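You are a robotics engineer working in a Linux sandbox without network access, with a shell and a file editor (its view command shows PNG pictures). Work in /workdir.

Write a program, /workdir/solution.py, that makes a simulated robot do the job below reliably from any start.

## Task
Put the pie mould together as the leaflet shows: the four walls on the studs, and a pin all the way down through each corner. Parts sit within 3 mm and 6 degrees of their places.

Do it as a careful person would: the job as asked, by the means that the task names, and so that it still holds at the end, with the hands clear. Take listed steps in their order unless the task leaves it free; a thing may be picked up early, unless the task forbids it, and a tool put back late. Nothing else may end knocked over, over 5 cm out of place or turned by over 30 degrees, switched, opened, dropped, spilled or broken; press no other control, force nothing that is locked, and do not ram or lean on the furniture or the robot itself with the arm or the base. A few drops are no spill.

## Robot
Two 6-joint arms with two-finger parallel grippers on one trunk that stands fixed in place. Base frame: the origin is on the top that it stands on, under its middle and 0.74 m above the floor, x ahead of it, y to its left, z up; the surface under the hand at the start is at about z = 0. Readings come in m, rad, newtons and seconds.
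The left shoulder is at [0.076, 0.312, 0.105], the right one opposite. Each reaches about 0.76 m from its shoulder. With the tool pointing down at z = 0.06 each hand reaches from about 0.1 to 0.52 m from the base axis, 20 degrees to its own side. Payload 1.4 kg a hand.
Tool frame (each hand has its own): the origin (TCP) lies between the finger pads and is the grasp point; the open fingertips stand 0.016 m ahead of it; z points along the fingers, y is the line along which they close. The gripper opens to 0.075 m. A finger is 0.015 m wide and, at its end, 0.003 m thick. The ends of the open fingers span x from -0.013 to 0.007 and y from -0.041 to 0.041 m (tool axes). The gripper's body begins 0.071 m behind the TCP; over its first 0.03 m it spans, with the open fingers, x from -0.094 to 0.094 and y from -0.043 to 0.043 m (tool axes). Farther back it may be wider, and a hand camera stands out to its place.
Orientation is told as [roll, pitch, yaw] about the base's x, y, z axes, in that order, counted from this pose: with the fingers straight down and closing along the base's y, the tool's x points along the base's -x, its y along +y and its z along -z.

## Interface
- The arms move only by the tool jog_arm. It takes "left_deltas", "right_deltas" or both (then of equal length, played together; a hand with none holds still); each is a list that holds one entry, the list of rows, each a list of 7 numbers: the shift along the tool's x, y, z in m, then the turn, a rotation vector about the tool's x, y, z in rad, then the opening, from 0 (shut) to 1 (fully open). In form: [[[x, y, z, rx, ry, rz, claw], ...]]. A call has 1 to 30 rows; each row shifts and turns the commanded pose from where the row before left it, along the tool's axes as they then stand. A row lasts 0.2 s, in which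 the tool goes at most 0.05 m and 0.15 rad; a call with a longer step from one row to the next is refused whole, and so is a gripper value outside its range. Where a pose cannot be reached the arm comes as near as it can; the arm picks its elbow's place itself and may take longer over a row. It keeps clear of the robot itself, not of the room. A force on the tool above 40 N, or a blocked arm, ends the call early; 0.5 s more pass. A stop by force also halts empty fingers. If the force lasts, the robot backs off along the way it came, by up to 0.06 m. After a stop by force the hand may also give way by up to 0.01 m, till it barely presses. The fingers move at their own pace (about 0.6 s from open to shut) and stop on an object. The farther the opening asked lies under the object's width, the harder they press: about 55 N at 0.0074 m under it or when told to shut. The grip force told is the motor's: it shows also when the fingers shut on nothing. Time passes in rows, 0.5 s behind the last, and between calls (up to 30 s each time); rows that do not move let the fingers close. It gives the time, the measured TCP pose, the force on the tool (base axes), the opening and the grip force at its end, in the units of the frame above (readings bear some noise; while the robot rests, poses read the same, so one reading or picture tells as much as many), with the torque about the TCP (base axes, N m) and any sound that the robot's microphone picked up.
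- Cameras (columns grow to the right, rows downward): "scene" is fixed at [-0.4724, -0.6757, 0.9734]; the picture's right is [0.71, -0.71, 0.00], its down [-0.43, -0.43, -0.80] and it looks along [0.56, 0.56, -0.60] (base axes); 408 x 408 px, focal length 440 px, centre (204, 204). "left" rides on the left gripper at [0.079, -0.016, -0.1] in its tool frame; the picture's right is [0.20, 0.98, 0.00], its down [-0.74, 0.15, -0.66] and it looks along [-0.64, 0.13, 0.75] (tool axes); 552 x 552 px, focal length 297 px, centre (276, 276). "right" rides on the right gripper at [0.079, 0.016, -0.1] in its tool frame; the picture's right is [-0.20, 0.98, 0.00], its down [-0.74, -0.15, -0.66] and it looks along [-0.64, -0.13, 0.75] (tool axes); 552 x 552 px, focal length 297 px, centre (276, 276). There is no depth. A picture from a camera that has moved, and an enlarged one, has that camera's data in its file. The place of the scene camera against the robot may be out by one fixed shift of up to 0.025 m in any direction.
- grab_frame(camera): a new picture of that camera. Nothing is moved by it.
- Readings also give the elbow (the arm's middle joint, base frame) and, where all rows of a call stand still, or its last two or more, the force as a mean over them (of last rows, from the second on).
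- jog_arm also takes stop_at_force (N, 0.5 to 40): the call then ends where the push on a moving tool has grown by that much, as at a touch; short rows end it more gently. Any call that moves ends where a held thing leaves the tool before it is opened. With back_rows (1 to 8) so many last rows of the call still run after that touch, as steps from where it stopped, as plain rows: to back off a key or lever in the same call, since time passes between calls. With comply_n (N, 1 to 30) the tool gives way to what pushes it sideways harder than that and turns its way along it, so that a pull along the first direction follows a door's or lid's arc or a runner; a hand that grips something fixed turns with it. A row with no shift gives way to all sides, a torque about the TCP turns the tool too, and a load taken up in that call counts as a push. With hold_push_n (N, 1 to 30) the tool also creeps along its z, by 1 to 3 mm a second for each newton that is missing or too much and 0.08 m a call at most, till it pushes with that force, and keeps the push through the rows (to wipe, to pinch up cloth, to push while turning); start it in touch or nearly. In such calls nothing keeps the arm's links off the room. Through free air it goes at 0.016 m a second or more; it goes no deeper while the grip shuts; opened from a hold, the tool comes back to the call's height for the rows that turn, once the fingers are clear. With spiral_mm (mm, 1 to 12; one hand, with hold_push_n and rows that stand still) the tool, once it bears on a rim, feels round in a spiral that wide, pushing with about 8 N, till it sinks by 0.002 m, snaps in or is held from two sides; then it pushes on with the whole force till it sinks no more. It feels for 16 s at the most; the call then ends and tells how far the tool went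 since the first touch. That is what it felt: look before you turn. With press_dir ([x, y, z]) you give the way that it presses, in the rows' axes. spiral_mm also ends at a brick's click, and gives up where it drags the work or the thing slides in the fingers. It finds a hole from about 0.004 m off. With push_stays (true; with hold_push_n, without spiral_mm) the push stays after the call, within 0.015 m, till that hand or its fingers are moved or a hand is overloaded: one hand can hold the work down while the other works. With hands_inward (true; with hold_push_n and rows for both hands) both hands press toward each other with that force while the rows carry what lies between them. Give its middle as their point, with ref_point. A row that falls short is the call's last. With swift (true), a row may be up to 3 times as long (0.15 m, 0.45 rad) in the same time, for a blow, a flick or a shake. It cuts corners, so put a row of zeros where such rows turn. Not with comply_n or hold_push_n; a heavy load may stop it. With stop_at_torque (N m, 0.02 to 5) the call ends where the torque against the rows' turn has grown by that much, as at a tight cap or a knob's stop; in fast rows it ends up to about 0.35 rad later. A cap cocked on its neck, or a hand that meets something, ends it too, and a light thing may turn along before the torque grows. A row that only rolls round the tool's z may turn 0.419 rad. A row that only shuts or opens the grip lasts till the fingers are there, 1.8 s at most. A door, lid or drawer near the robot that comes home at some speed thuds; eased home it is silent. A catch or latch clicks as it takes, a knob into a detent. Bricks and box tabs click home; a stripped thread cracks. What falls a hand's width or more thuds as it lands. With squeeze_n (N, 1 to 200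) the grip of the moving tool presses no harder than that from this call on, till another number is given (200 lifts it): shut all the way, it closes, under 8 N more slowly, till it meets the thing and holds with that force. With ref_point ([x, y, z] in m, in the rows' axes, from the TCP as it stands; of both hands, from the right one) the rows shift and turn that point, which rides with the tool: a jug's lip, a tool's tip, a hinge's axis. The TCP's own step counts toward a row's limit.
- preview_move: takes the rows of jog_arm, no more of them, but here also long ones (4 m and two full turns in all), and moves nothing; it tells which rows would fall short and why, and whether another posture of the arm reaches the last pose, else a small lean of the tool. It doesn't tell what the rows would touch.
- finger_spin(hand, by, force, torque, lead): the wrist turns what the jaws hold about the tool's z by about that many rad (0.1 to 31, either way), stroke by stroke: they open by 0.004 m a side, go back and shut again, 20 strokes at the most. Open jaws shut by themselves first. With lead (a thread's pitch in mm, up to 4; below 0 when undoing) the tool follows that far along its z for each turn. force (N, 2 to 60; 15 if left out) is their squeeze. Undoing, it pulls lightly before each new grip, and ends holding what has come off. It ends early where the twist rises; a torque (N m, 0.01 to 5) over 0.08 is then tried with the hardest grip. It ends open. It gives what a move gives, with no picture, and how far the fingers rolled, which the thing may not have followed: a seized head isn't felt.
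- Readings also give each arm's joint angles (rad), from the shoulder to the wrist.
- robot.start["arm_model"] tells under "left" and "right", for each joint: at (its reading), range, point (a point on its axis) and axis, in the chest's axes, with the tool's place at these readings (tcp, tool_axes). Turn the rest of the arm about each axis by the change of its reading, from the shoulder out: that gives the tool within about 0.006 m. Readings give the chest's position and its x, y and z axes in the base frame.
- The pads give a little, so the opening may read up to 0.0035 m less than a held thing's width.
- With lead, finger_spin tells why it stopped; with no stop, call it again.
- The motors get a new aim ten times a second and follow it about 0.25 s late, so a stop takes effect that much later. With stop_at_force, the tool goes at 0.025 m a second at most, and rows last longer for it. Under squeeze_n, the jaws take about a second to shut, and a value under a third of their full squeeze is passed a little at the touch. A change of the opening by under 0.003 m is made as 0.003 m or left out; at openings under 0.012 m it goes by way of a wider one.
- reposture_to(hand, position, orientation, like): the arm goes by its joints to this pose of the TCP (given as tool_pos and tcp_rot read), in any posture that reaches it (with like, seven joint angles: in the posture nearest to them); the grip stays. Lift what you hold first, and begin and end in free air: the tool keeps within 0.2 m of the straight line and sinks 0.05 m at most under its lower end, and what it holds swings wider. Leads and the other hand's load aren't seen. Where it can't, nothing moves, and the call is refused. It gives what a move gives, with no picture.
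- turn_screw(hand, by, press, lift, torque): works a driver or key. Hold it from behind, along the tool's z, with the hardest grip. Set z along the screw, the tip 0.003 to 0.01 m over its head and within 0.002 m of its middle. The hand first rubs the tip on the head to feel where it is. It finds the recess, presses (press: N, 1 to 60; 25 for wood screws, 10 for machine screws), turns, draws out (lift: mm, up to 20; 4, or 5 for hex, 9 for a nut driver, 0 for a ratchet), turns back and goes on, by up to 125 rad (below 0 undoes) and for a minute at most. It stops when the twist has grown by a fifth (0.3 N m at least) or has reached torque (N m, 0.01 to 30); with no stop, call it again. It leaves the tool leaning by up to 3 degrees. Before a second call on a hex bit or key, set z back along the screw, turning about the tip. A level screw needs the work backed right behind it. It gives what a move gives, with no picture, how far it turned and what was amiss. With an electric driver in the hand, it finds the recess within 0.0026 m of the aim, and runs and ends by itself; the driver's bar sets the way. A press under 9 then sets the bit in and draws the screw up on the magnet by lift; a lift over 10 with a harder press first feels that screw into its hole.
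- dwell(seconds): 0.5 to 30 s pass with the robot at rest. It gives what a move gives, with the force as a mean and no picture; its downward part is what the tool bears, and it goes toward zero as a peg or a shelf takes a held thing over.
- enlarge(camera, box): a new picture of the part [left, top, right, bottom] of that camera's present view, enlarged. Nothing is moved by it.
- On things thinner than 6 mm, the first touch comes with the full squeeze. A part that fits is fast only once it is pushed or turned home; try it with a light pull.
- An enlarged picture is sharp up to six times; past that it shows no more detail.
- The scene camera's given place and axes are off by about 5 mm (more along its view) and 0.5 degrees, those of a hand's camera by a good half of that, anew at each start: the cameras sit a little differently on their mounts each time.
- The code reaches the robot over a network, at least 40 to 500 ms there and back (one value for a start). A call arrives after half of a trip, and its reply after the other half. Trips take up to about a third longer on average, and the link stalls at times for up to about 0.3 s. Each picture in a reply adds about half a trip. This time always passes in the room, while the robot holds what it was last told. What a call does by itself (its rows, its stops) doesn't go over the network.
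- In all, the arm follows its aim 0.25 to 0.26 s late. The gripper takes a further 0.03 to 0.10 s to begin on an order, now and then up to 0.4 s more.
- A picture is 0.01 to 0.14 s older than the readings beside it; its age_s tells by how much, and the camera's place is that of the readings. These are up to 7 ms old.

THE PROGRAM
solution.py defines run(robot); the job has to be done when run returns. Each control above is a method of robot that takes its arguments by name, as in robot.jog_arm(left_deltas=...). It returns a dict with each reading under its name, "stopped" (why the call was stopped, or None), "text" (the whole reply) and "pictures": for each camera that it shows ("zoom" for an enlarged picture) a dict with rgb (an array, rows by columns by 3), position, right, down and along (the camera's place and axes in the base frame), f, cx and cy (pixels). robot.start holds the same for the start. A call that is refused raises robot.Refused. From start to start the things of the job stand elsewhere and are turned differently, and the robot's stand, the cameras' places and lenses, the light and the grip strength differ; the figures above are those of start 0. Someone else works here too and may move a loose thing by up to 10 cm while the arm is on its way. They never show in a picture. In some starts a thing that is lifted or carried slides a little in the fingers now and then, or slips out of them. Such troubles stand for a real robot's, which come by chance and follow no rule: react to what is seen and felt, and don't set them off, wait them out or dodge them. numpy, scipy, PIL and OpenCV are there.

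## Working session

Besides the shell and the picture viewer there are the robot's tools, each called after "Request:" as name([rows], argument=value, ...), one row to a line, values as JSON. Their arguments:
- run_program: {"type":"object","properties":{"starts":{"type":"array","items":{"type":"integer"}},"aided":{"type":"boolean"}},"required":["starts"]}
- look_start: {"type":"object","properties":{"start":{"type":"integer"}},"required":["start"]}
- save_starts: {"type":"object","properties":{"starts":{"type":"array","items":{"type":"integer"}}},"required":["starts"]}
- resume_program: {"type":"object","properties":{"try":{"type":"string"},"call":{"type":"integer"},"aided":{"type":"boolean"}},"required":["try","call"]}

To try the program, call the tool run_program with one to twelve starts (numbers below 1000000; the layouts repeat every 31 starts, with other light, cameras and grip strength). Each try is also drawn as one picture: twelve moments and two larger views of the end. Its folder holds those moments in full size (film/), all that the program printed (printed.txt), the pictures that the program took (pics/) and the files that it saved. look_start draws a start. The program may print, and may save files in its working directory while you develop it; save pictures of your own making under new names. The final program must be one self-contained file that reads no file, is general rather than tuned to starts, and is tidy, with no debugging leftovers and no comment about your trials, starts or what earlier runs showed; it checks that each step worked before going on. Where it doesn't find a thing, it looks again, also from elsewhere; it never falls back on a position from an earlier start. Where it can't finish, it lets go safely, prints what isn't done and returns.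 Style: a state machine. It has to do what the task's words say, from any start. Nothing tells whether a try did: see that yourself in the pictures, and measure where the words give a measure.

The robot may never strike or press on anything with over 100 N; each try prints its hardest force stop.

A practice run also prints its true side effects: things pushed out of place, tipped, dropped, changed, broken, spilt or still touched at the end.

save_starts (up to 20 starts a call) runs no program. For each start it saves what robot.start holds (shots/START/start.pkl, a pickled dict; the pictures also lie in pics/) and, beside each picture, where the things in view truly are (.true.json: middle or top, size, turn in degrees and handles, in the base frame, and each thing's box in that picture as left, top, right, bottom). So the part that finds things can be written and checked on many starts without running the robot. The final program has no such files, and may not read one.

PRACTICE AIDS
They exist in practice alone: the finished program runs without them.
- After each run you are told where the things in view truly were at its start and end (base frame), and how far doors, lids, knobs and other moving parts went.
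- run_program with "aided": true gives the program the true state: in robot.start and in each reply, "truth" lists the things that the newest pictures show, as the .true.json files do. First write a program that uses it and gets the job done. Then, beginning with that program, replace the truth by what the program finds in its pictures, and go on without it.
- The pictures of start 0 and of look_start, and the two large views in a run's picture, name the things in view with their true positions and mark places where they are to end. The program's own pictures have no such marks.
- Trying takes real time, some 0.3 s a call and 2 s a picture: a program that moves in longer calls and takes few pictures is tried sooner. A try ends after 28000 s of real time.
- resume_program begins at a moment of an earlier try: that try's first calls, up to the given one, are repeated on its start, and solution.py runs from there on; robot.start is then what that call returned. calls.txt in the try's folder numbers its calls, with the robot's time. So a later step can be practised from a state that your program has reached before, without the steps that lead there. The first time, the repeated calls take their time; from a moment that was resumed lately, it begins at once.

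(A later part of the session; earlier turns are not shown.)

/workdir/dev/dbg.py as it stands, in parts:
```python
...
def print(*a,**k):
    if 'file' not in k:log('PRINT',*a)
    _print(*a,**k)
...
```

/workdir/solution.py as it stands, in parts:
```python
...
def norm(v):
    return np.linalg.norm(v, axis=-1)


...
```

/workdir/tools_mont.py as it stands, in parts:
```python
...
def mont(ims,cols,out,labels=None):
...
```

Request:
run_program(starts=[243,245,247,300,311,322,333,344,355,366,377,388])

```text
start 243: the program ran to its end; ended at 983 s after 510 calls; force stops 0; side effects: none; picture: runs/036_start243/film.png
truly, at the start (base frame, m): mould floor middle [0.214, -0.018, 0.009], turned 4.0 degrees; long mould wall middle [0.436, 0.266, 0.043], turned 70.0 degrees; short mould wall middle [0.429, 0.129, 0.031], turned 176.0 degrees; long mould wall middle [0.413, -0.437, 0.043], turned 103.0 degrees; short mould wall middle [0.46, -0.21, 0.043], turned 52.0 degrees; mould pin middle [0.314, -0.354, 0.051], turned -90.0 degrees; dark mould parts board middle [0.354, -0.321, 0.021], turned -90.0 degrees; pale mould parts board middle [0.31, 0.275, 0.021], turned -90.0 degrees; mould leaflet middle [0.635, 0.309, 0.133], turned -81.0 degrees
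truly, at the end (base frame, m): mould floor middle [0.214, -0.018, 0.009], turned 4.0 degrees; long mould wall middle [0.217, -0.062, 0.037], turned 4.0 degrees; short mould wall middle [0.114, -0.024, 0.037], turned -85.0 degrees; mould pin middle [0.112, 0.019, 0.053], turned 0.0 degrees; mould pin middle [0.309, 0.031, 0.053], turned -176.0 degrees; long mould wall middle [0.211, 0.027, 0.037], turned -176.0 degrees; short mould wall middle [0.314, -0.011, 0.037], turned 94.0 degrees; mould pin middle [0.119, -0.067, 0.053], turned -174.0 degrees; mould pin middle [0.316, -0.054, 0.053], turned 4.0 degrees; dark mould parts board middle [0.354, -0.32, 0.021], turned -90.0 degrees; pale mould parts board middle [0.31, 0.275, 0.021], turned -90.0 degrees; press leaflet middle [0.135, -0.419, -0.179], turned 180.0 degrees
Setback in line_up: the right hand is held back.
Setback in line_up: the right hand is held back.
Setback in line_up: the right hand is held back.
Setback in line_up: the right hand is held back.
Setback in inspect: the long wall does not sit in its place.
The pie mould is put together.

start 245: the program ran to its end; ended at 802 s after 368 calls; force stops 0; side effects: none; picture: runs/036_start245/film.png
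truly, at the start (base frame, m): mould floor middle [0.265, 0.067, 0.009], turned -58.0 degrees; long mould wall middle [0.283, 0.584, 0.01], turned -27.0 degrees; short mould wall middle [0.425, 0.366, 0.022], turned -42.0 degrees; long mould wall middle [0.497, -0.076, 0.004], turned 113.0 degrees; short mould wall middle [0.422, -0.3, 0.043], turned -155.0 degrees; mould pin middle [0.281, -0.284, 0.051], turned -84.0 degrees; mould pin middle [0.246, -0.337, 0.051], turned -84.0 degrees; dark mould parts board middle [0.318, -0.246, 0.021], turned -84.0 degrees; pale mould parts board middle [0.303, 0.378, 0.021], turned -94.0 degrees; mould leaflet middle [0.684, 0.37, 0.133], turned -91.0 degrees
truly, at the end (base frame, m): mould floor middle [0.265, 0.067, 0.009], turned -58.0 degrees; long mould wall middle [0.302, 0.091, 0.037], turned 122.0 degrees; short mould wall middle [0.318, -0.018, 0.037], turned 32.0 degrees; mould pin middle [0.353, 0.006, 0.053], turned 122.0 degrees; mould pin middle [0.249, 0.173, 0.053], turned 122.0 degrees; long mould wall middle [0.228, 0.043, 0.037], turned -58.0 degrees; short mould wall middle [0.212, 0.152, 0.037], turned -148.0 degrees; mould pin middle [0.281, -0.04, 0.053], turned 122.0 degrees; mould pin middle [0.176, 0.128, 0.053], turned 122.0 degrees; pale mould parts board middle [0.303, 0.378, 0.021], turned -94.0 degrees; dark mould parts board middle [0.317, -0.246, 0.021], turned -84.0 degrees
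The pie mould is put together.

start 247: the program ran to its end; ended at 761 s after 372 calls; force stops 0; side effects: none; picture: runs/036_start247/film.png
truly, at the start (base frame, m): mould floor middle [0.209, -0.063, 0.009], turned -21.0 degrees; long mould wall middle [0.372, 0.27, 0.043], turned -94.0 degrees; short mould wall middle [0.445, 0.232, 0.043], turned 91.0 degrees; mould pin middle [0.285, 0.313, 0.051], turned -94.0 degrees; mould pin middle [0.248, 0.366, 0.051], turned -94.0 degrees; long mould wall middle [0.488, -0.182, 0.004], turned 122.0 degrees; short mould wall middle [0.426, -0.406, 0.043], turned 95.0 degrees; pale mould parts board middle [0.322, 0.274, 0.021], turned -94.0 degrees; dark mould parts board middle [0.295, -0.339, 0.021], turned -91.0 degrees; mould leaflet middle [0.65, 0.281, 0.133], turned -81.0 degrees
truly, at the end (base frame, m): mould floor middle [0.209, -0.063, 0.009], turned -21.0 degrees; long mould wall middle [0.224, -0.021, 0.037], turned 159.0 degrees; short mould wall middle [0.302, -0.098, 0.037], turned 69.0 degrees; mould pin middle [0.131, 0.013, 0.053], turned 161.0 degrees; mould pin middle [0.316, -0.058, 0.053], turned 165.0 degrees; long mould wall middle [0.193, -0.105, 0.037], turned -21.0 degrees; short mould wall middle [0.115, -0.028, 0.037], turned -110.0 degrees; mould pin middle [0.286, -0.138, 0.053], turned -21.0 degrees; mould pin middle [0.102, -0.068, 0.053], turned 161.0 degrees; dark mould parts board middle [0.295, -0.339, 0.021], turned -91.0 degrees; pale mould parts board middle [0.322, 0.274, 0.021], turned -94.0 degrees
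Setback in line_up: the pin or the mould has moved.
The pie mould is put together.

start 300: the program ran to its end; ended at 725 s after 347 calls; force stops 0; side effects: none; picture: runs/036_start300/film.png
truly, at the start (base frame, m): mould floor middle [0.411, 0.047, 0.009], turned -4.0 degrees; long mould wall middle [0.324, 0.439, 0.043], turned -89.0 degrees; short mould wall middle [0.276, 0.191, 0.031], turned 76.0 degrees; mould pin middle [0.267, 0.404, 0.051], turned -87.0 degrees; mould pin middle [0.224, 0.452, 0.051], turned -87.0 degrees; long mould wall middle [0.457, -0.28, 0.043], turned -169.0 degrees; short mould wall middle [0.397, -0.17, 0.043], turned -81.0 degrees; mould pin middle [0.342, -0.231, 0.051], turned -87.0 degrees; dark mould parts board middle [0.38, -0.195, 0.021], turned -87.0 degrees; pale mould parts board middle [0.309, 0.37, 0.021], turned -87.0 degrees; mould leaflet middle [0.593, 0.377, 0.133], turned -91.0 degrees; press leaflet middle [0.135, -0.319, -0.179], turned 180.0 degrees
truly, at the end (base frame, m): mould floor middle [0.411, 0.047, 0.009], turned -4.0 degrees; long mould wall middle [0.407, 0.002, 0.037], turned -4.0 degrees; short mould wall middle [0.51, 0.039, 0.037], turned 86.0 degrees; mould pin middle [0.315, 0.097, 0.053], turned 176.0 degrees; mould pin middle [0.512, 0.082, 0.053], turned 176.0 degrees; long mould wall middle [0.414, 0.091, 0.037], turned 176.0 degrees; short mould wall middle [0.311, 0.054, 0.037], turned -94.0 degrees; mould pin middle [0.506, -0.004, 0.053], turned -4.0 degrees; mould pin middle [0.309, 0.01, 0.053], turned -4.0 degrees; pale mould parts board middle [0.309, 0.37, 0.021], turned -87.0 degrees; dark mould parts board middle [0.38, -0.195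, 0.021], turned -87.0 degrees; mould leaflet middle [0.593, 0.377, 0.133], turned -91.0 degrees
truly, parts that move: blue gift box right front ear turns from 90 (shut) to 0 (open) degrees: -0 at the start, -0 to -0 on the way, -0 at the end
The pie mould is put together.

start 311: the program ran to its end; ended at 628 s after 296 calls; force stops 0; side effects: none; picture: runs/036_start311/film.png
truly, at the start (base frame, m): mould floor middle [0.264, 0.038, 0.009], turned -135.0 degrees; long mould wall middle [0.376, 0.323, 0.043], turned -89.0 degrees; short mould wall middle [0.441, 0.303, 0.043], turned 60.0 degrees; mould pin middle [0.285, 0.357, 0.051], turned -89.0 degrees; mould pin middle [0.244, 0.406, 0.051], turned -89.0 degrees; long mould wall middle [0.449, -0.221, 0.043], turned 176.0 degrees; short mould wall middle [0.457, -0.371, 0.043], turned 36.0 degrees; dark mould parts board middle [0.337, -0.291, 0.021], turned -106.0 degrees; pale mould parts board middle [0.326, 0.322, 0.021], turned -89.0 degrees; mould leaflet middle [0.646, 0.298, 0.133], turned -94.0 degrees
truly, at the end (base frame, m): mould floor middle [0.264, 0.038, 0.009], turned -135.0 degrees; long mould wall middle [0.295, 0.006, 0.037], turned 45.0 degrees; short mould wall middle [0.334, 0.108, 0.037], turned 135.0 degrees; mould pin middle [0.302, 0.138, 0.053], turned -135.0 degrees; mould pin middle [0.162, -0.001, 0.053], turned 45.0 degrees; long mould wall middle [0.232, 0.07, 0.037], turned -135.0 degrees; short mould wall middle [0.192, -0.032, 0.037], turned -45.0 degrees; mould pin middle [0.364, 0.077, 0.053], turned -135.0 degrees; mould pin middle [0.223, -0.062, 0.053], turned 45.0 degrees; pale mould parts board middle [0.326, 0.322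, 0.021], turned -89.0 degrees; dark mould parts board middle [0.337, -0.291, 0.021], turned -106.0 degrees
Setback in line_up: the left arm cannot reach that far.
The pie mould is put together.

start 322: the program ran to its end; ended at 664 s after 334 calls; force stops 0; side effects: none; picture: runs/036_start322/film.png
truly, at the start (base frame, m): mould floor middle [0.312, -0.123, 0.009], turned 178.0 degrees; long mould wall middle [0.331, 0.287, 0.043], turned 109.0 degrees; short mould wall middle [0.427, 0.189, 0.043], turned 110.0 degrees; mould pin middle [0.27, 0.259, 0.051], turned -88.0 degrees; mould pin middle [0.228, 0.308, 0.051], turned -88.0 degrees; long mould wall middle [0.368, -0.387, 0.043], turned -99.0 degrees; pale mould parts board middle [0.311, 0.224, 0.021], turned -88.0 degrees; dark mould parts board middle [0.318, -0.378, 0.021], turned -99.0 degrees; mould leaflet middle [0.619, 0.254, 0.133], turned -101.0 degrees; blue gift box right outer wall middle [0.43, 0.345, -0.31], turned to -0.0 degrees (shut 90.0, open 0.0); blue gift box right inner wall middle [0.361, 0.345, -0.31], turned to 0.0 degrees (shut 90.0, open 0.0); blue gift box right front ear middle [0.44, 0.432, -0.31], turned to -0.0 degrees (shut 90.0, open 0.0)
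truly, at the end (base frame, m): mould floor middle [0.312, -0.123, 0.009], turned 178.0 degrees; long mould wall middle [0.314, -0.079, 0.037], turned 178.0 degrees; short mould wall middle [0.413, -0.127, 0.037], turned 88.0 degrees; mould pin middle [0.413, -0.084, 0.053], turned 178.0 degrees; mould pin middle [0.215, -0.079, 0.053], turned 178.0 degrees; long mould wall middle [0.311, -0.168, 0.037], turned -2.0 degrees; short mould wall middle [0.212, -0.121, 0.037], turned -92.0 degrees; mould pin middle [0.212, -0.164, 0.053], turned -1.0 degrees; mould pin middle [0.41, -0.17, 0.053], turned -2.0 degrees; dark mould parts board middle [0.318, -0.378, 0.021], turned -99.0 degrees; pale mould parts board middle [0.311, 0.224, 0.021], turned -88.0 degrees; press leaflet middle [0.135, -0.469, -0.179], turned 180.0 degrees
truly, parts that move: blue gift box right outer wall turns from 90 (shut) to 0 (open) degrees: -0 at the start, -0 to -0 on the way, -0 at the end; blue gift box right inner wall turns from 90 (shut) to 0 (open) degrees: 0 at the start, 0 to 0 on the way, 0 at the end; blue gift box right front ear turns from 90 (shut) to 0 (open) degrees: -0 at the start, -0 to -0 on the way, -0 at the end
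Setback in line_up: stopped in row 6 (right hand): the held thing left the tool; the commanded pose is now the measured one.
Setback in recover: the long wall is not where it was.
The pie mould is put together.

start 333: the program ran to its end; ended at 645 s after 321 calls; force stops 0; side effects: none; picture: runs/036_start333/film.png
truly, at the start (base frame, m): mould floor middle [0.297, 0.194, 0.009], turned -176.0 degrees; long mould wall middle [0.335, 0.467, 0.043], turned 101.0 degrees; short mould wall middle [0.222, 0.451, 0.043], turned -77.0 degrees; mould pin middle [0.27, 0.511, 0.051], turned -90.0 degrees; mould pin middle [0.23, 0.561, 0.051], turned -90.0 degrees; long mould wall middle [0.469, -0.051, 0.043], turned 73.0 degrees; short mould wall middle [0.131, -0.215, 0.01], turned 89.0 degrees; mould pin middle [0.283, -0.161, 0.051], turned -96.0 degrees; mould pin middle [0.238, -0.207, 0.051], turned -96.0 degrees; dark mould parts board middle [0.327, -0.131, 0.021], turned -96.0 degrees; pale mould parts board middle [0.31, 0.475, 0.021], turned -90.0 degrees; gift box leaflet middle [0.034, 0.5, -0.179], turned -90.0 degrees; press leaflet middle [0.135, -0.219, -0.179], turned 180.0 degrees
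truly, at the end (base frame, m): mould floor middle [0.297, 0.194, 0.009], turned -176.0 degrees; long mould wall middle [0.294, 0.239, 0.037], turned -176.0 degrees; short mould wall middle [0.396, 0.202, 0.037], turned 93.0 degrees; mould pin middle [0.201, 0.145, 0.053], turned -177.0 degrees; mould pin middle [0.196, 0.231, 0.053], turned -176.0 degrees; long mould wall middle [0.299, 0.15, 0.037], turned 4.0 degrees; short mould wall middle [0.197, 0.187, 0.037], turned -86.0 degrees; mould pin middle [0.397, 0.158, 0.053], turned 4.0 degrees; mould pin middle [0.393, 0.244, 0.053], turned 3.0 degrees; pale mould parts board middle [0.31, 0.475, 0.021], turned -90.0 degrees; dark mould parts board middle [0.327, -0.131, 0.021], turned -96.0 degrees
The pie mould is put together.

start 344: the program ran to its end; ended at 654 s after 363 calls; force stops 0; side effects: none; picture: runs/036_start344/film.png
truly, at the start (base frame, m): mould floor middle [0.398, -0.053, 0.009], turned 4.0 degrees; long mould wall middle [0.426, 0.281, 0.043], turned 72.0 degrees; short mould wall middle [0.304, 0.16, 0.043], turned -118.0 degrees; mould pin middle [0.278, 0.314, 0.051], turned -92.0 degrees; mould pin middle [0.24, 0.366, 0.051], turned -92.0 degrees; long mould wall middle [0.419, -0.332, 0.043], turned -75.0 degrees; short mould wall middle [0.456, -0.205, 0.043], turned 103.0 degrees; mould pin middle [0.34, -0.387, 0.051], turned -75.0 degrees; mould pin middle [0.314, -0.446, 0.051], turned -75.0 degrees; dark mould parts board middle [0.37, -0.344, 0.021], turned -75.0 degrees; pale mould parts board middle [0.316, 0.277, 0.021], turned -92.0 degrees; mould leaflet middle [0.6, 0.318, 0.133], turned -86.0 degrees
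truly, at the end (base frame, m): mould floor middle [0.398, -0.053, 0.009], turned 4.0 degrees; long mould wall middle [0.401, -0.098, 0.037], turned 4.0 degrees; short mould wall middle [0.298, -0.061, 0.037], turned -86.0 degrees; mould pin middle [0.296, -0.018, 0.053], turned -175.0 degrees; mould pin middle [0.303, -0.104, 0.053], turned -175.0 degrees; long mould wall middle [0.395, -0.009, 0.037], turned -176.0 degrees; short mould wall middle [0.498, -0.045, 0.037], turned 93.0 degrees; mould pin middle [0.494, -0.003, 0.053], turned 4.0 degrees; mould pin middle [0.499, -0.089, 0.053], turned 4.0 degrees; pale mould parts board middle [0.316, 0.277, 0.021], turned -92.0 degrees; dark mould parts board middle [0.37, -0.344, 0.021], turned -75.0 degrees; mould leaflet middle [0.6, 0.318, 0.133], turned -86.0 degrees
The pie mould is put together.

start 355: the program ran to its end; ended at 677 s after 335 calls; force stops 0; side effects: none; picture: runs/036_start355/film.png
truly, at the start (base frame, m): mould floor middle [0.203, -0.04, 0.009], turned -87.0 degrees; long mould wall middle [0.308, 0.272, 0.022], turned 82.0 degrees; short mould wall middle [0.246, 0.169, 0.043], turned 122.0 degrees; mould pin middle [0.229, 0.36, 0.051], turned -90.0 degrees; long mould wall middle [0.39, -0.209, 0.043], turned -111.0 degrees; short mould wall middle [0.27, -0.217, 0.043], turned -169.0 degrees; mould pin middle [0.3, -0.354, 0.051], turned -98.0 degrees; dark mould parts board middle [0.344, -0.326, 0.021], turned -98.0 degrees; pale mould parts board middle [0.31, 0.275, 0.021], turned -90.0 degrees; mould leaflet middle [0.587, 0.315, 0.133], turned -88.0 degrees
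truly, at the end (base frame, m): mould floor middle [0.203, -0.04, 0.009], turned -87.0 degrees; long mould wall middle [0.247, -0.038, 0.037], turned 93.0 degrees; short mould wall middle [0.207, -0.14, 0.037], turned 3.0 degrees; mould pin middle [0.156, 0.056, 0.053], turned 92.0 degrees; mould pin middle [0.242, 0.061, 0.053], turned 92.0 degrees; long mould wall middle [0.159, -0.042, 0.037], turned -87.0 degrees; short mould wall middle [0.199, 0.06, 0.037], turned -177.0 degrees; mould pin middle [0.25, -0.137, 0.053], turned 93.0 degrees; mould pin middle [0.164, -0.141, 0.053], turned 93.0 degrees; dark mould parts board middle [0.344, -0.326, 0.021], turned -98.0 degrees; pale mould parts board middle [0.31, 0.275, 0.021], turned -90.0 degrees; press leaflet middle [0.135, -0.419, -0.179], turned 180.0 degrees; mould leaflet middle [0.587, 0.315, 0.133], turned -88.0 degrees
Setback in lower: the long wall does not go down.
The pie mould is put together.

start 366: the program ran to its end; ended at 754 s after 349 calls; force stops 0; side effects: none; picture: runs/036_start366/film.png
truly, at the start (base frame, m): mould floor middle [0.393, 0.095, 0.009], turned 88.0 degrees; long mould wall middle [0.347, 0.378, 0.043], turned -88.0 degrees; short mould wall middle [0.279, 0.235, 0.019], turned -172.0 degrees; mould pin middle [0.254, 0.409, 0.051], turned -88.0 degrees; mould pin middle [0.212, 0.458, 0.051], turned -88.0 degrees; long mould wall middle [0.454, -0.269, 0.043], turned 98.0 degrees; short mould wall middle [0.289, -0.139, 0.043], turned 86.0 degrees; mould pin middle [0.399, -0.278, 0.051], turned -78.0 degrees; mould pin middle [0.371, -0.335, 0.051], turned -78.0 degrees; dark mould parts board middle [0.431, -0.236, 0.021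], turned -78.0 degrees; pale mould parts board middle [0.296, 0.376, 0.021], turned -88.0 degrees; mould leaflet middle [0.594, 0.34, 0.133], turned -90.0 degrees
truly, at the end (base frame, m): mould floor middle [0.393, 0.095, 0.009], turned 88.0 degrees; long mould wall middle [0.437, 0.092, 0.037], turned 88.0 degrees; short mould wall middle [0.397, 0.194, 0.037], turned 176.0 degrees; mould pin middle [0.44, 0.19, 0.053], turned 93.0 degrees; mould pin middle [0.432, -0.006, 0.053], turned 90.0 degrees; long mould wall middle [0.348, 0.097, 0.037], turned -92.0 degrees; short mould wall middle [0.388, -0.005, 0.037], turned -4.0 degrees; mould pin middle [0.345, 0.0, 0.053], turned 88.0 degrees; mould pin middle [0.354, 0.196, 0.053], turned 88.0 degrees; pale mould parts board middle [0.296, 0.376, 0.021], turned -88.0 degrees; dark mould parts board middle [0.431, -0.236, 0.021], turned -78.0 degrees; mould leaflet middle [0.594, 0.34, 0.133], turned -90.0 degrees
The pie mould is put together.

start 377: the program ran to its end; ended at 654 s after 297 calls; force stops 0; side effects: none; picture: runs/036_start377/film.png
truly, at the start (base frame, m): mould floor middle [0.31, 0.041, 0.009], turned 47.0 degrees; long mould wall middle [0.362, 0.327, 0.043], turned -91.0 degrees; short mould wall middle [0.217, 0.24, 0.043], turned -170.0 degrees; mould pin middle [0.272, 0.365, 0.051], turned -91.0 degrees; mould pin middle [0.233, 0.416, 0.051], turned -91.0 degrees; long mould wall middle [0.502, -0.319, 0.017], turned -116.0 degrees; short mould wall middle [0.195, -0.162, 0.043], turned -34.0 degrees; mould pin middle [0.276, -0.301, 0.051], turned -94.0 degrees; mould pin middle [0.232, -0.348, 0.051], turned -94.0 degrees; pale mould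 parts board middle [0.312, 0.328, 0.021], turned -91.0 degrees; dark mould parts board middle [0.318, -0.27, 0.021], turned -94.0 degrees; mould leaflet middle [0.597, 0.347, 0.133], turned -93.0 degrees
truly, at the end (base frame, m): mould floor middle [0.31, 0.041, 0.009], turned 47.0 degrees; long mould wall middle [0.278, 0.073, 0.037], turned -133.0 degrees; short mould wall middle [0.378, 0.115, 0.037], turned 137.0 degrees; mould pin middle [0.346, 0.144, 0.053], turned -133.0 degrees; mould pin middle [0.211, -0.001, 0.053], turned 47.0 degrees; long mould wall middle [0.342, 0.011, 0.037], turned 47.0 degrees; short mould wall middle [0.241, -0.032, 0.037], turned -43.0 degrees; mould pin middle [0.274, -0.06, 0.053], turned -133.0 degrees; mould pin middle [0.409, 0.085, 0.053], turned 47.0 degrees; pale mould parts board middle [0.312, 0.328, 0.021], turned -91.0 degrees; dark mould parts board middle [0.318, -0.27, 0.021], turned -94.0 degrees; mould leaflet middle [0.597, 0.347, 0.133], turned -93.0 degrees
The pie mould is put together.

start 388: the program ran to its end; ended at 727 s after 296 calls; force stops 0; side effects: none; picture: runs/036_start388/film.png
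truly, at the start (base frame, m): mould floor middle [0.255, 0.042, 0.009], turned -83.0 degrees; long mould wall middle [0.308, 0.448, 0.043], turned -78.0 degrees; short mould wall middle [0.408, 0.203, 0.043], turned 22.0 degrees; mould pin middle [0.251, 0.358, 0.051], turned -89.0 degrees; mould pin middle [0.209, 0.407, 0.051], turned -89.0 degrees; long mould wall middle [0.459, -0.192, 0.043], turned -63.0 degrees; short mould wall middle [0.227, -0.238, 0.043], turned 92.0 degrees; dark mould parts board middle [0.331, -0.279, 0.021], turned -86.0 degrees; pale mould parts board middle [0.292, 0.323, 0.021], turned -89.0 degrees; mould leaflet middle [0.647, 0.327, 0.133], turned -80.0 degrees
truly, at the end (base frame, m): mould floor middle [0.255, 0.042, 0.009], turned -83.0 degrees; long mould wall middle [0.299, 0.047, 0.037], turned 96.0 degrees; short mould wall middle [0.266, -0.058, 0.037], turned 6.0 degrees; mould pin middle [0.2, 0.135, 0.053], turned 97.0 degrees; mould pin middle [0.286, 0.145, 0.053], turned 97.0 degrees; long mould wall middle [0.21, 0.036, 0.037], turned -83.0 degrees; short mould wall middle [0.243, 0.142, 0.037], turned -173.0 degrees; mould pin middle [0.222, -0.061, 0.053], turned 97.0 degrees; mould pin middle [0.308, -0.052, 0.053], turned 96.0 degrees; pale mould parts board middle [0.292, 0.323, 0.021], turned -89.0 degrees; dark mould parts board middle [0.331, -0.279, 0.021], turned -86.0 degrees
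The pie mould is put together.
```

```bash
cd /workdir; cat > tmp/meas.py <<'E'
import numpy as np
R={243:[(214,-18,4),(217,-62,4),(211,27,-176),(114,-24,-85),(314,-11,94),(112,19,0),(309,31,-176),(119,-67,-174),(316,-54,4)],
245:[(265,67,-58),(302,91,122),(228,43,-58),(318,-18,32),(212,152,-148),(353,6,122),(249,173,122),(281,-40,122),(176,128,122)],
247:[(209,-63,-21),(224,-21,159),(193,-105,-21),(302,-98,69),(115,-28,-110),(131,13,161),(316,-58,165),(286,-138,-21),(102,-68,161)],
300:[(411,47,-4),(407,2,-4),(414,91,176),(510,39,86),(311,54,-94),(315,97,176),(512,82,176),(506,-4,-4),(309,10,-4)],
311:[(264,38,-135),(295,6,45),(232,70,-135),(334,108,135),(192,-32,-45),(302,138,-135),(162,-1,45),(364,77,-135),(223,-62,45)],
322:[(312,-123,178),(314,-79,178),(311,-168,-2),(413,-127,88),(212,-121,-92),(413,-84,178),(215,-79,178),(212,-164,-1),(410,-170,-2)],
333:[(297,194,-176),(294,239,-176),(299,150,4),(396,202,93),(197,187,-86),(201,145,-177),(196,231,-176),(397,158,4),(393,244,3)],
344:[(398,-53,4),(401,-98,4),(395,-9,-176),(298,-61,-86),(498,-45,93),(296,-18,-175),(303,-104,-175),(494,-3,4),(499,-89,4)],
355:[(203,-40,-87),(247,-38,93),(159,-42,-87),(207,-140,3),(199,60,-177),(156,56,92),(242,61,92),(250,-137,93),(164,-141,93)],
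366:[(393,95,88),(437,92,88),(348,97,-92),(397,194,176),(388,-5,-4),(440,190,93),(432,-6,90),(345,0,88),(354,196,88)],
377:[(310,41,47),(278,73,-133),(342,11,47),(378,115,137),(241,-32,-43),(346,144,-133),(211,-1,47),(274,-60,-133),(409,85,47)],
388:[(255,42,-83),(299,47,96),(210,36,-83),(266,-58,6),(243,142,-173),(200,135,97),(286,145,97),(222,-61,97),(308,-52,96)]}
for s,r in R.items():
    r=np.array(r,float);a=np.radians(r[0,2]);d=r[1:,:2]-r[0,:2];p=abs(d@np.array([[np.cos(a),-np.sin(a)],[np.sin(a),np.cos(a)]]))
    e=np.linalg.norm(p-np.array([(0,44.6)]*2+[(100.1,0)]*2+[(98.5,43)]*4),axis=1);t=abs((r[1:,2]-r[0,2]+45)%90-45)
    print(s,'walls %.1f mm %d deg'%(e[:4].max(),t[:4].max()),' pins %.1f mm, rings %d deg'%(e[4:].max(),t[4:].max()))
E
python tmp/meas.py; ls runs/036_start243 runs/036_start243/pics | head -20; md5sum solution.py runs/036_start243/solution.py
```

```text
243 walls 1.0 mm 1 deg  pins 1.2 mm, rings 4 deg
245 walls 0.9 mm 0 deg  pins 0.7 mm, rings 0 deg
247 walls 1.0 mm 1 deg  pins 1.6 mm, rings 6 deg
300 walls 1.3 mm 0 deg  pins 1.3 mm, rings 0 deg
311 walls 1.4 mm 0 deg  pins 2.0 mm, rings 0 deg
322 walls 1.5 mm 0 deg  pins 2.4 mm, rings 1 deg
333 walls 1.3 mm 1 deg  pins 1.3 mm, rings 1 deg
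344 walls 1.0 mm 1 deg  pins 1.3 mm, rings 1 deg
355 walls 1.2 mm 0 deg  pins 1.4 mm, rings 1 deg
366 walls 1.6 mm 2 deg  pins 2.5 mm, rings 5 deg
377 walls 1.7 mm 0 deg  pins 1.7 mm, rings 0 deg
388 walls 1.4 mm 1 deg  pins 2.3 mm, rings 1 deg
runs/036_start243:
calls.txt
film
film.png
pics
printed.txt
solution.py

runs/036_start243/pics:
000_left.json
000_left.png
000_right.json
000_right.png
000_scene.json
000_scene.png
003_left.json
003_left.png
004_right.json
004_right.png
007_left.json
1dc7124f3ae31b9429f6fd64e5ee5dd0  solution.py
1dc7124f3ae31b9429f6fd64e5ee5dd0  runs/036_start243/solution.py
```

View /workdir/runs/036_start247/film.png

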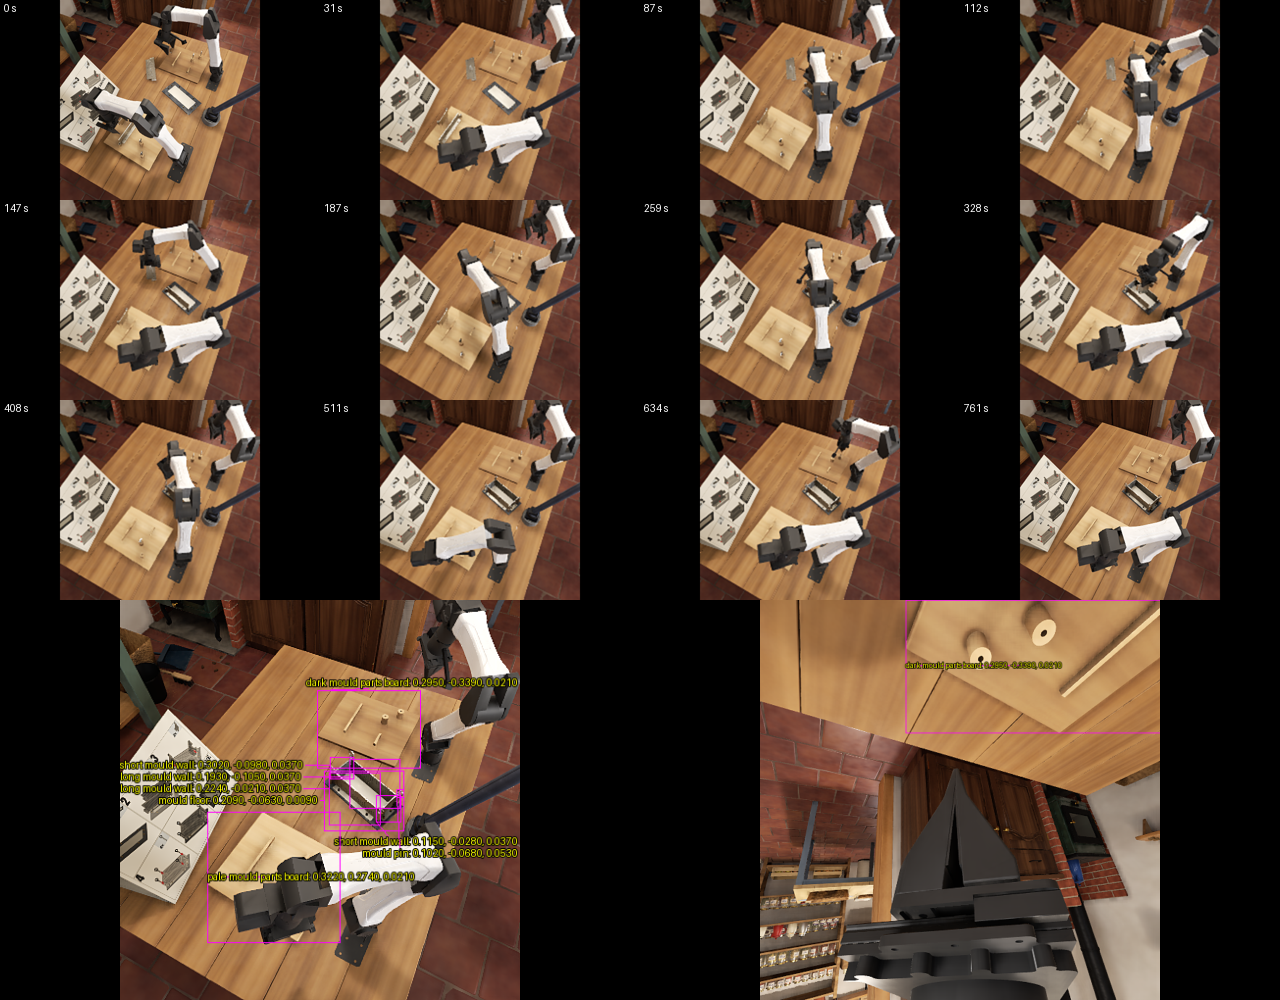

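View /workdir/runs/036_start243/film.png

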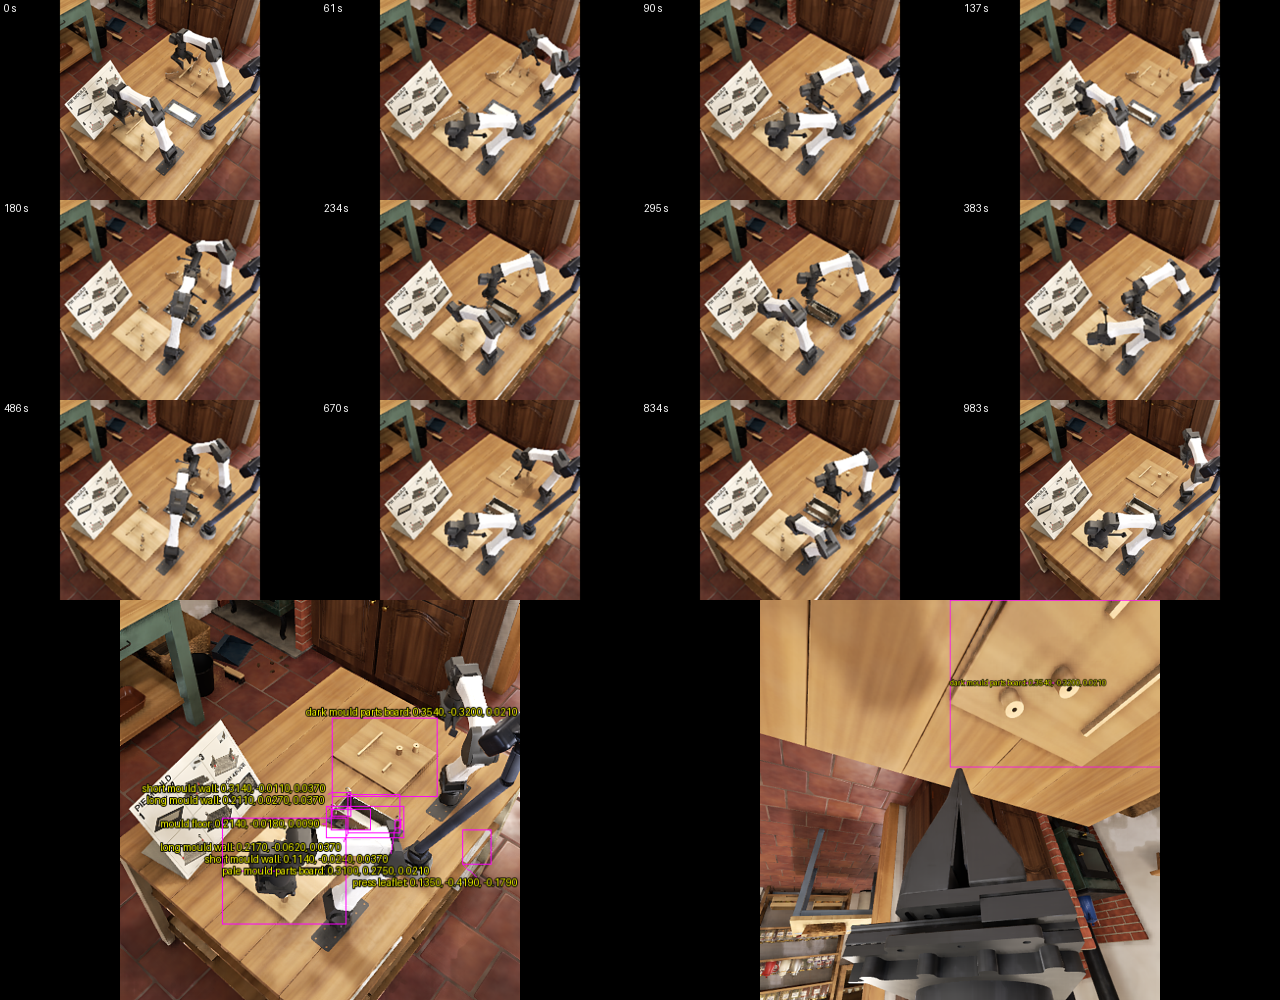

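```bash
cd /workdir; grep -n -i "enlarge\|grab" runs/036_start243/calls.txt | awk -F: '{print $2}' | cut -c1-60 | sed -n 28,66p | tr '\n' ';'; echo; ls runs/036_start243/pics/*.png | sed -n 30,70p | xargs -n1 basename | tr '\n' ' '; echo; ls runs/036_start247/pics/*.png | tail -4; cat tools_mont.py
```

```text
68 132.8 s grab_frame;70 137.5 s grab_frame;76 146.5 s grab_frame;78 153.0 s grab_frame;86 170.1 s enlarge;87 171.5 s grab_frame;92 176.8 s enlarge;93 178.4 s grab_frame;95 180.1 s enlarge;96 181.6 s grab_frame;98 184.3 s enlarge;99 185.1 s grab_frame;102 188.9 s enlarge;105 198.4 s enlarge;107 205.4 s grab_frame;115 216.6 s grab_frame;117 219.9 s grab_frame;123 230.5 s enlarge;124 231.4 s enlarge;130 241.9 s grab_frame;132 243.4 s grab_frame;138 257.4 s enlarge;139 258.2 s enlarge;143 263.5 s enlarge;144 264.3 s enlarge;146 267.2 s enlarge;147 268.1 s enlarge;153 281.3 s grab_frame;155 282.8 s grab_frame;161 295.6 s enlarge;162 297.3 s enlarge;168 309.6 s grab_frame;170 311.1 s grab_frame;175 322.4 s enlarge;176 323.9 s enlarge;186 370.3 s enlarge;187 371.3 s grab_frame;197 392.9 s grab_frame;200 402.5 s grab_frame;
077_zoom.png 081_left.png 084_left.png 091_left.png 093_left.png 103_zoom.png 104_left.png 109_zoom.png 110_left.png 113_zoom.png 114_left.png 116_zoom.png 117_left.png 120_zoom.png 124_zoom.png 126_right.png 135_right.png 138_right.png 144_zoom.png 145_zoom.png 152_right.png 154_right.png 161_zoom.png 162_zoom.png 167_zoom.png 168_zoom.png 170_zoom.png 171_zoom.png 178_right.png 180_right.png 187_zoom.png 188_zoom.png 194_right.png 197_right.png 202_zoom.png 203_zoom.png 215_zoom.png 216_right.png 227_left.png 230_right.png 233_zoom.png 
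runs/036_start247/pics/399_zoom.png
runs/036_start247/pics/401_right.png
runs/036_start247/pics/412_zoom.png
runs/036_start247/pics/415_left.png
import sys,numpy as np,cv2
def mont(ims,cols,out,labels=None):
    h=max(i.shape[0] for i in ims);w=max(i.shape[1] for i in ims)
    rows=(len(ims)+cols-1)//cols
    M=np.zeros((rows*h,cols*w,3),np.uint8)
    for k,i in enumerate(ims):
        i=i.copy()
        if labels: cv2.putText(i,str(labels[k]),(5,20),0,0.6,(0,255,255),2)
        M[k//cols*h:k//cols*h+i.shape[0],k%cols*w:k%cols*w+i.shape[1]]=i
    cv2.imwrite(out,M)
```

```bash
cd /workdir; python - <<'E'
import cv2,glob
from tools_mont import mont
f=['runs/036_start243/pics/%s.png'%n for n in '144_zoom 145_zoom 161_zoom 162_zoom 187_zoom 188_zoom'.split()]+['runs/036_start247/pics/412_zoom.png','runs/036_start247/pics/415_left.png']
mont([cv2.resize(cv2.imread(p),(480,480)) for p in f],4,'tmp/a.png',[p[14:17]+' '+p[23:-4] for p in f])
E
echo done
```

```text
done
```

View /workdir/tmp/a.png

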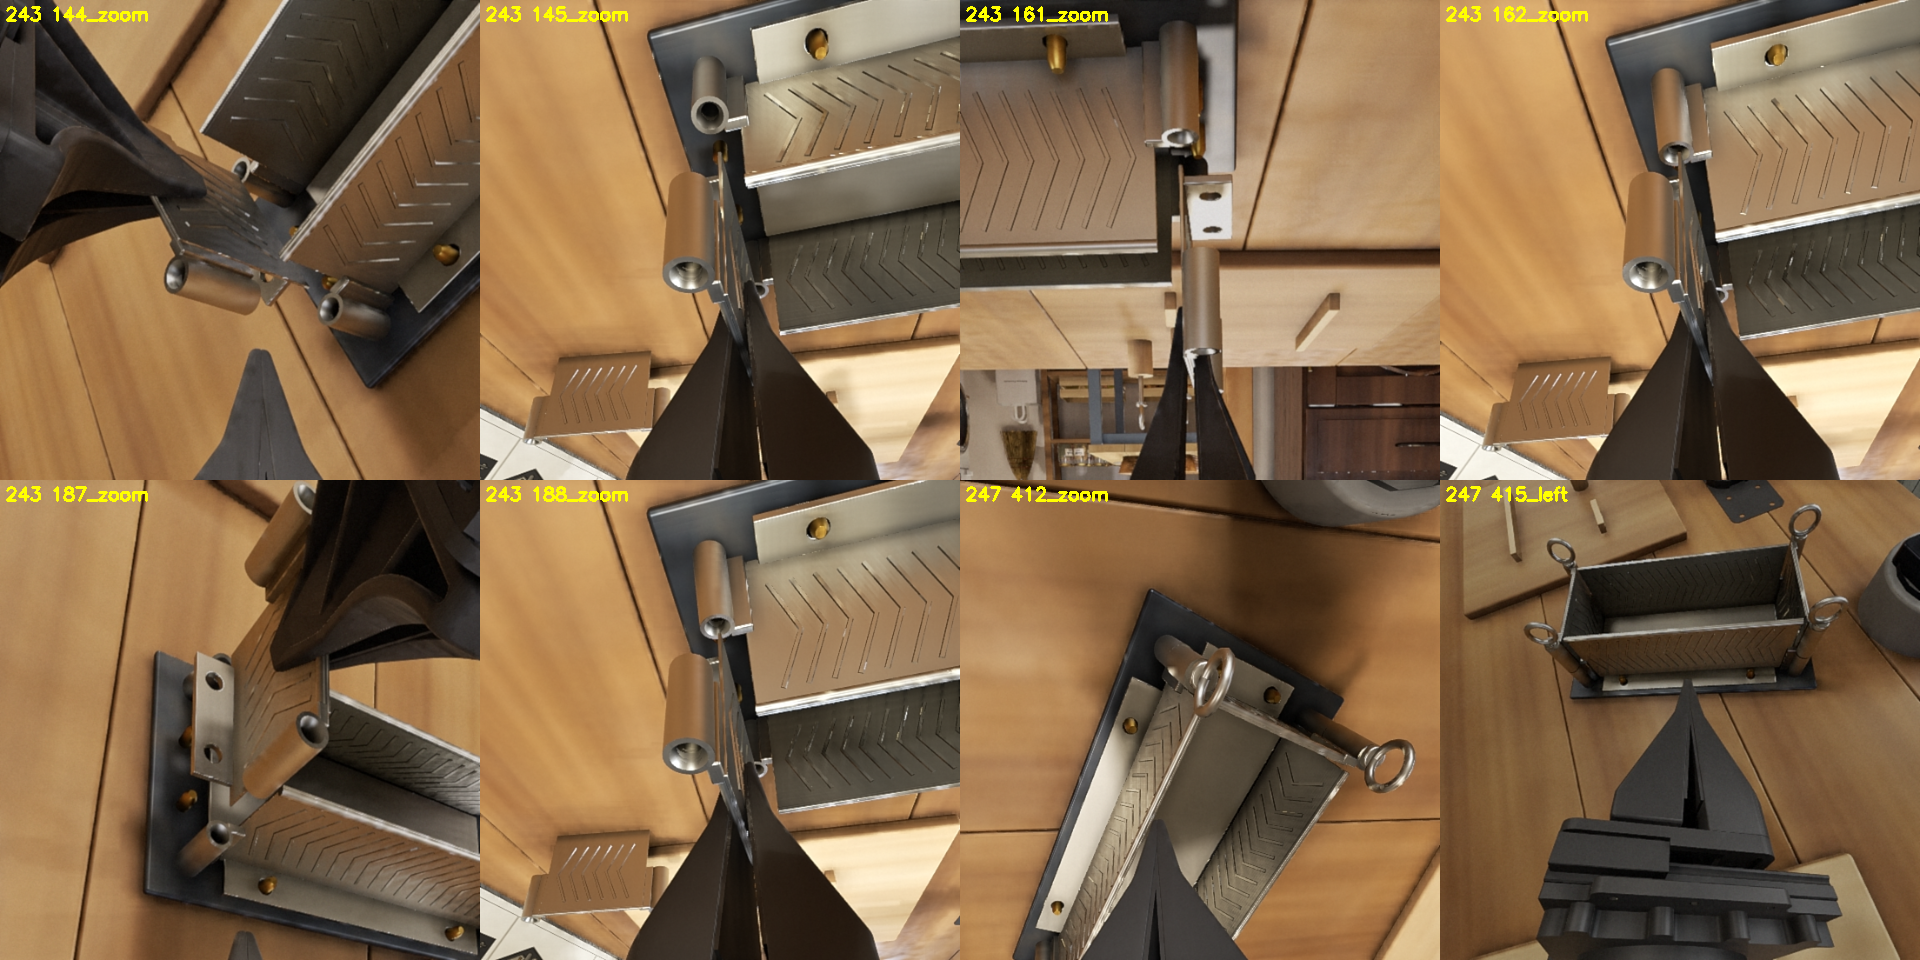

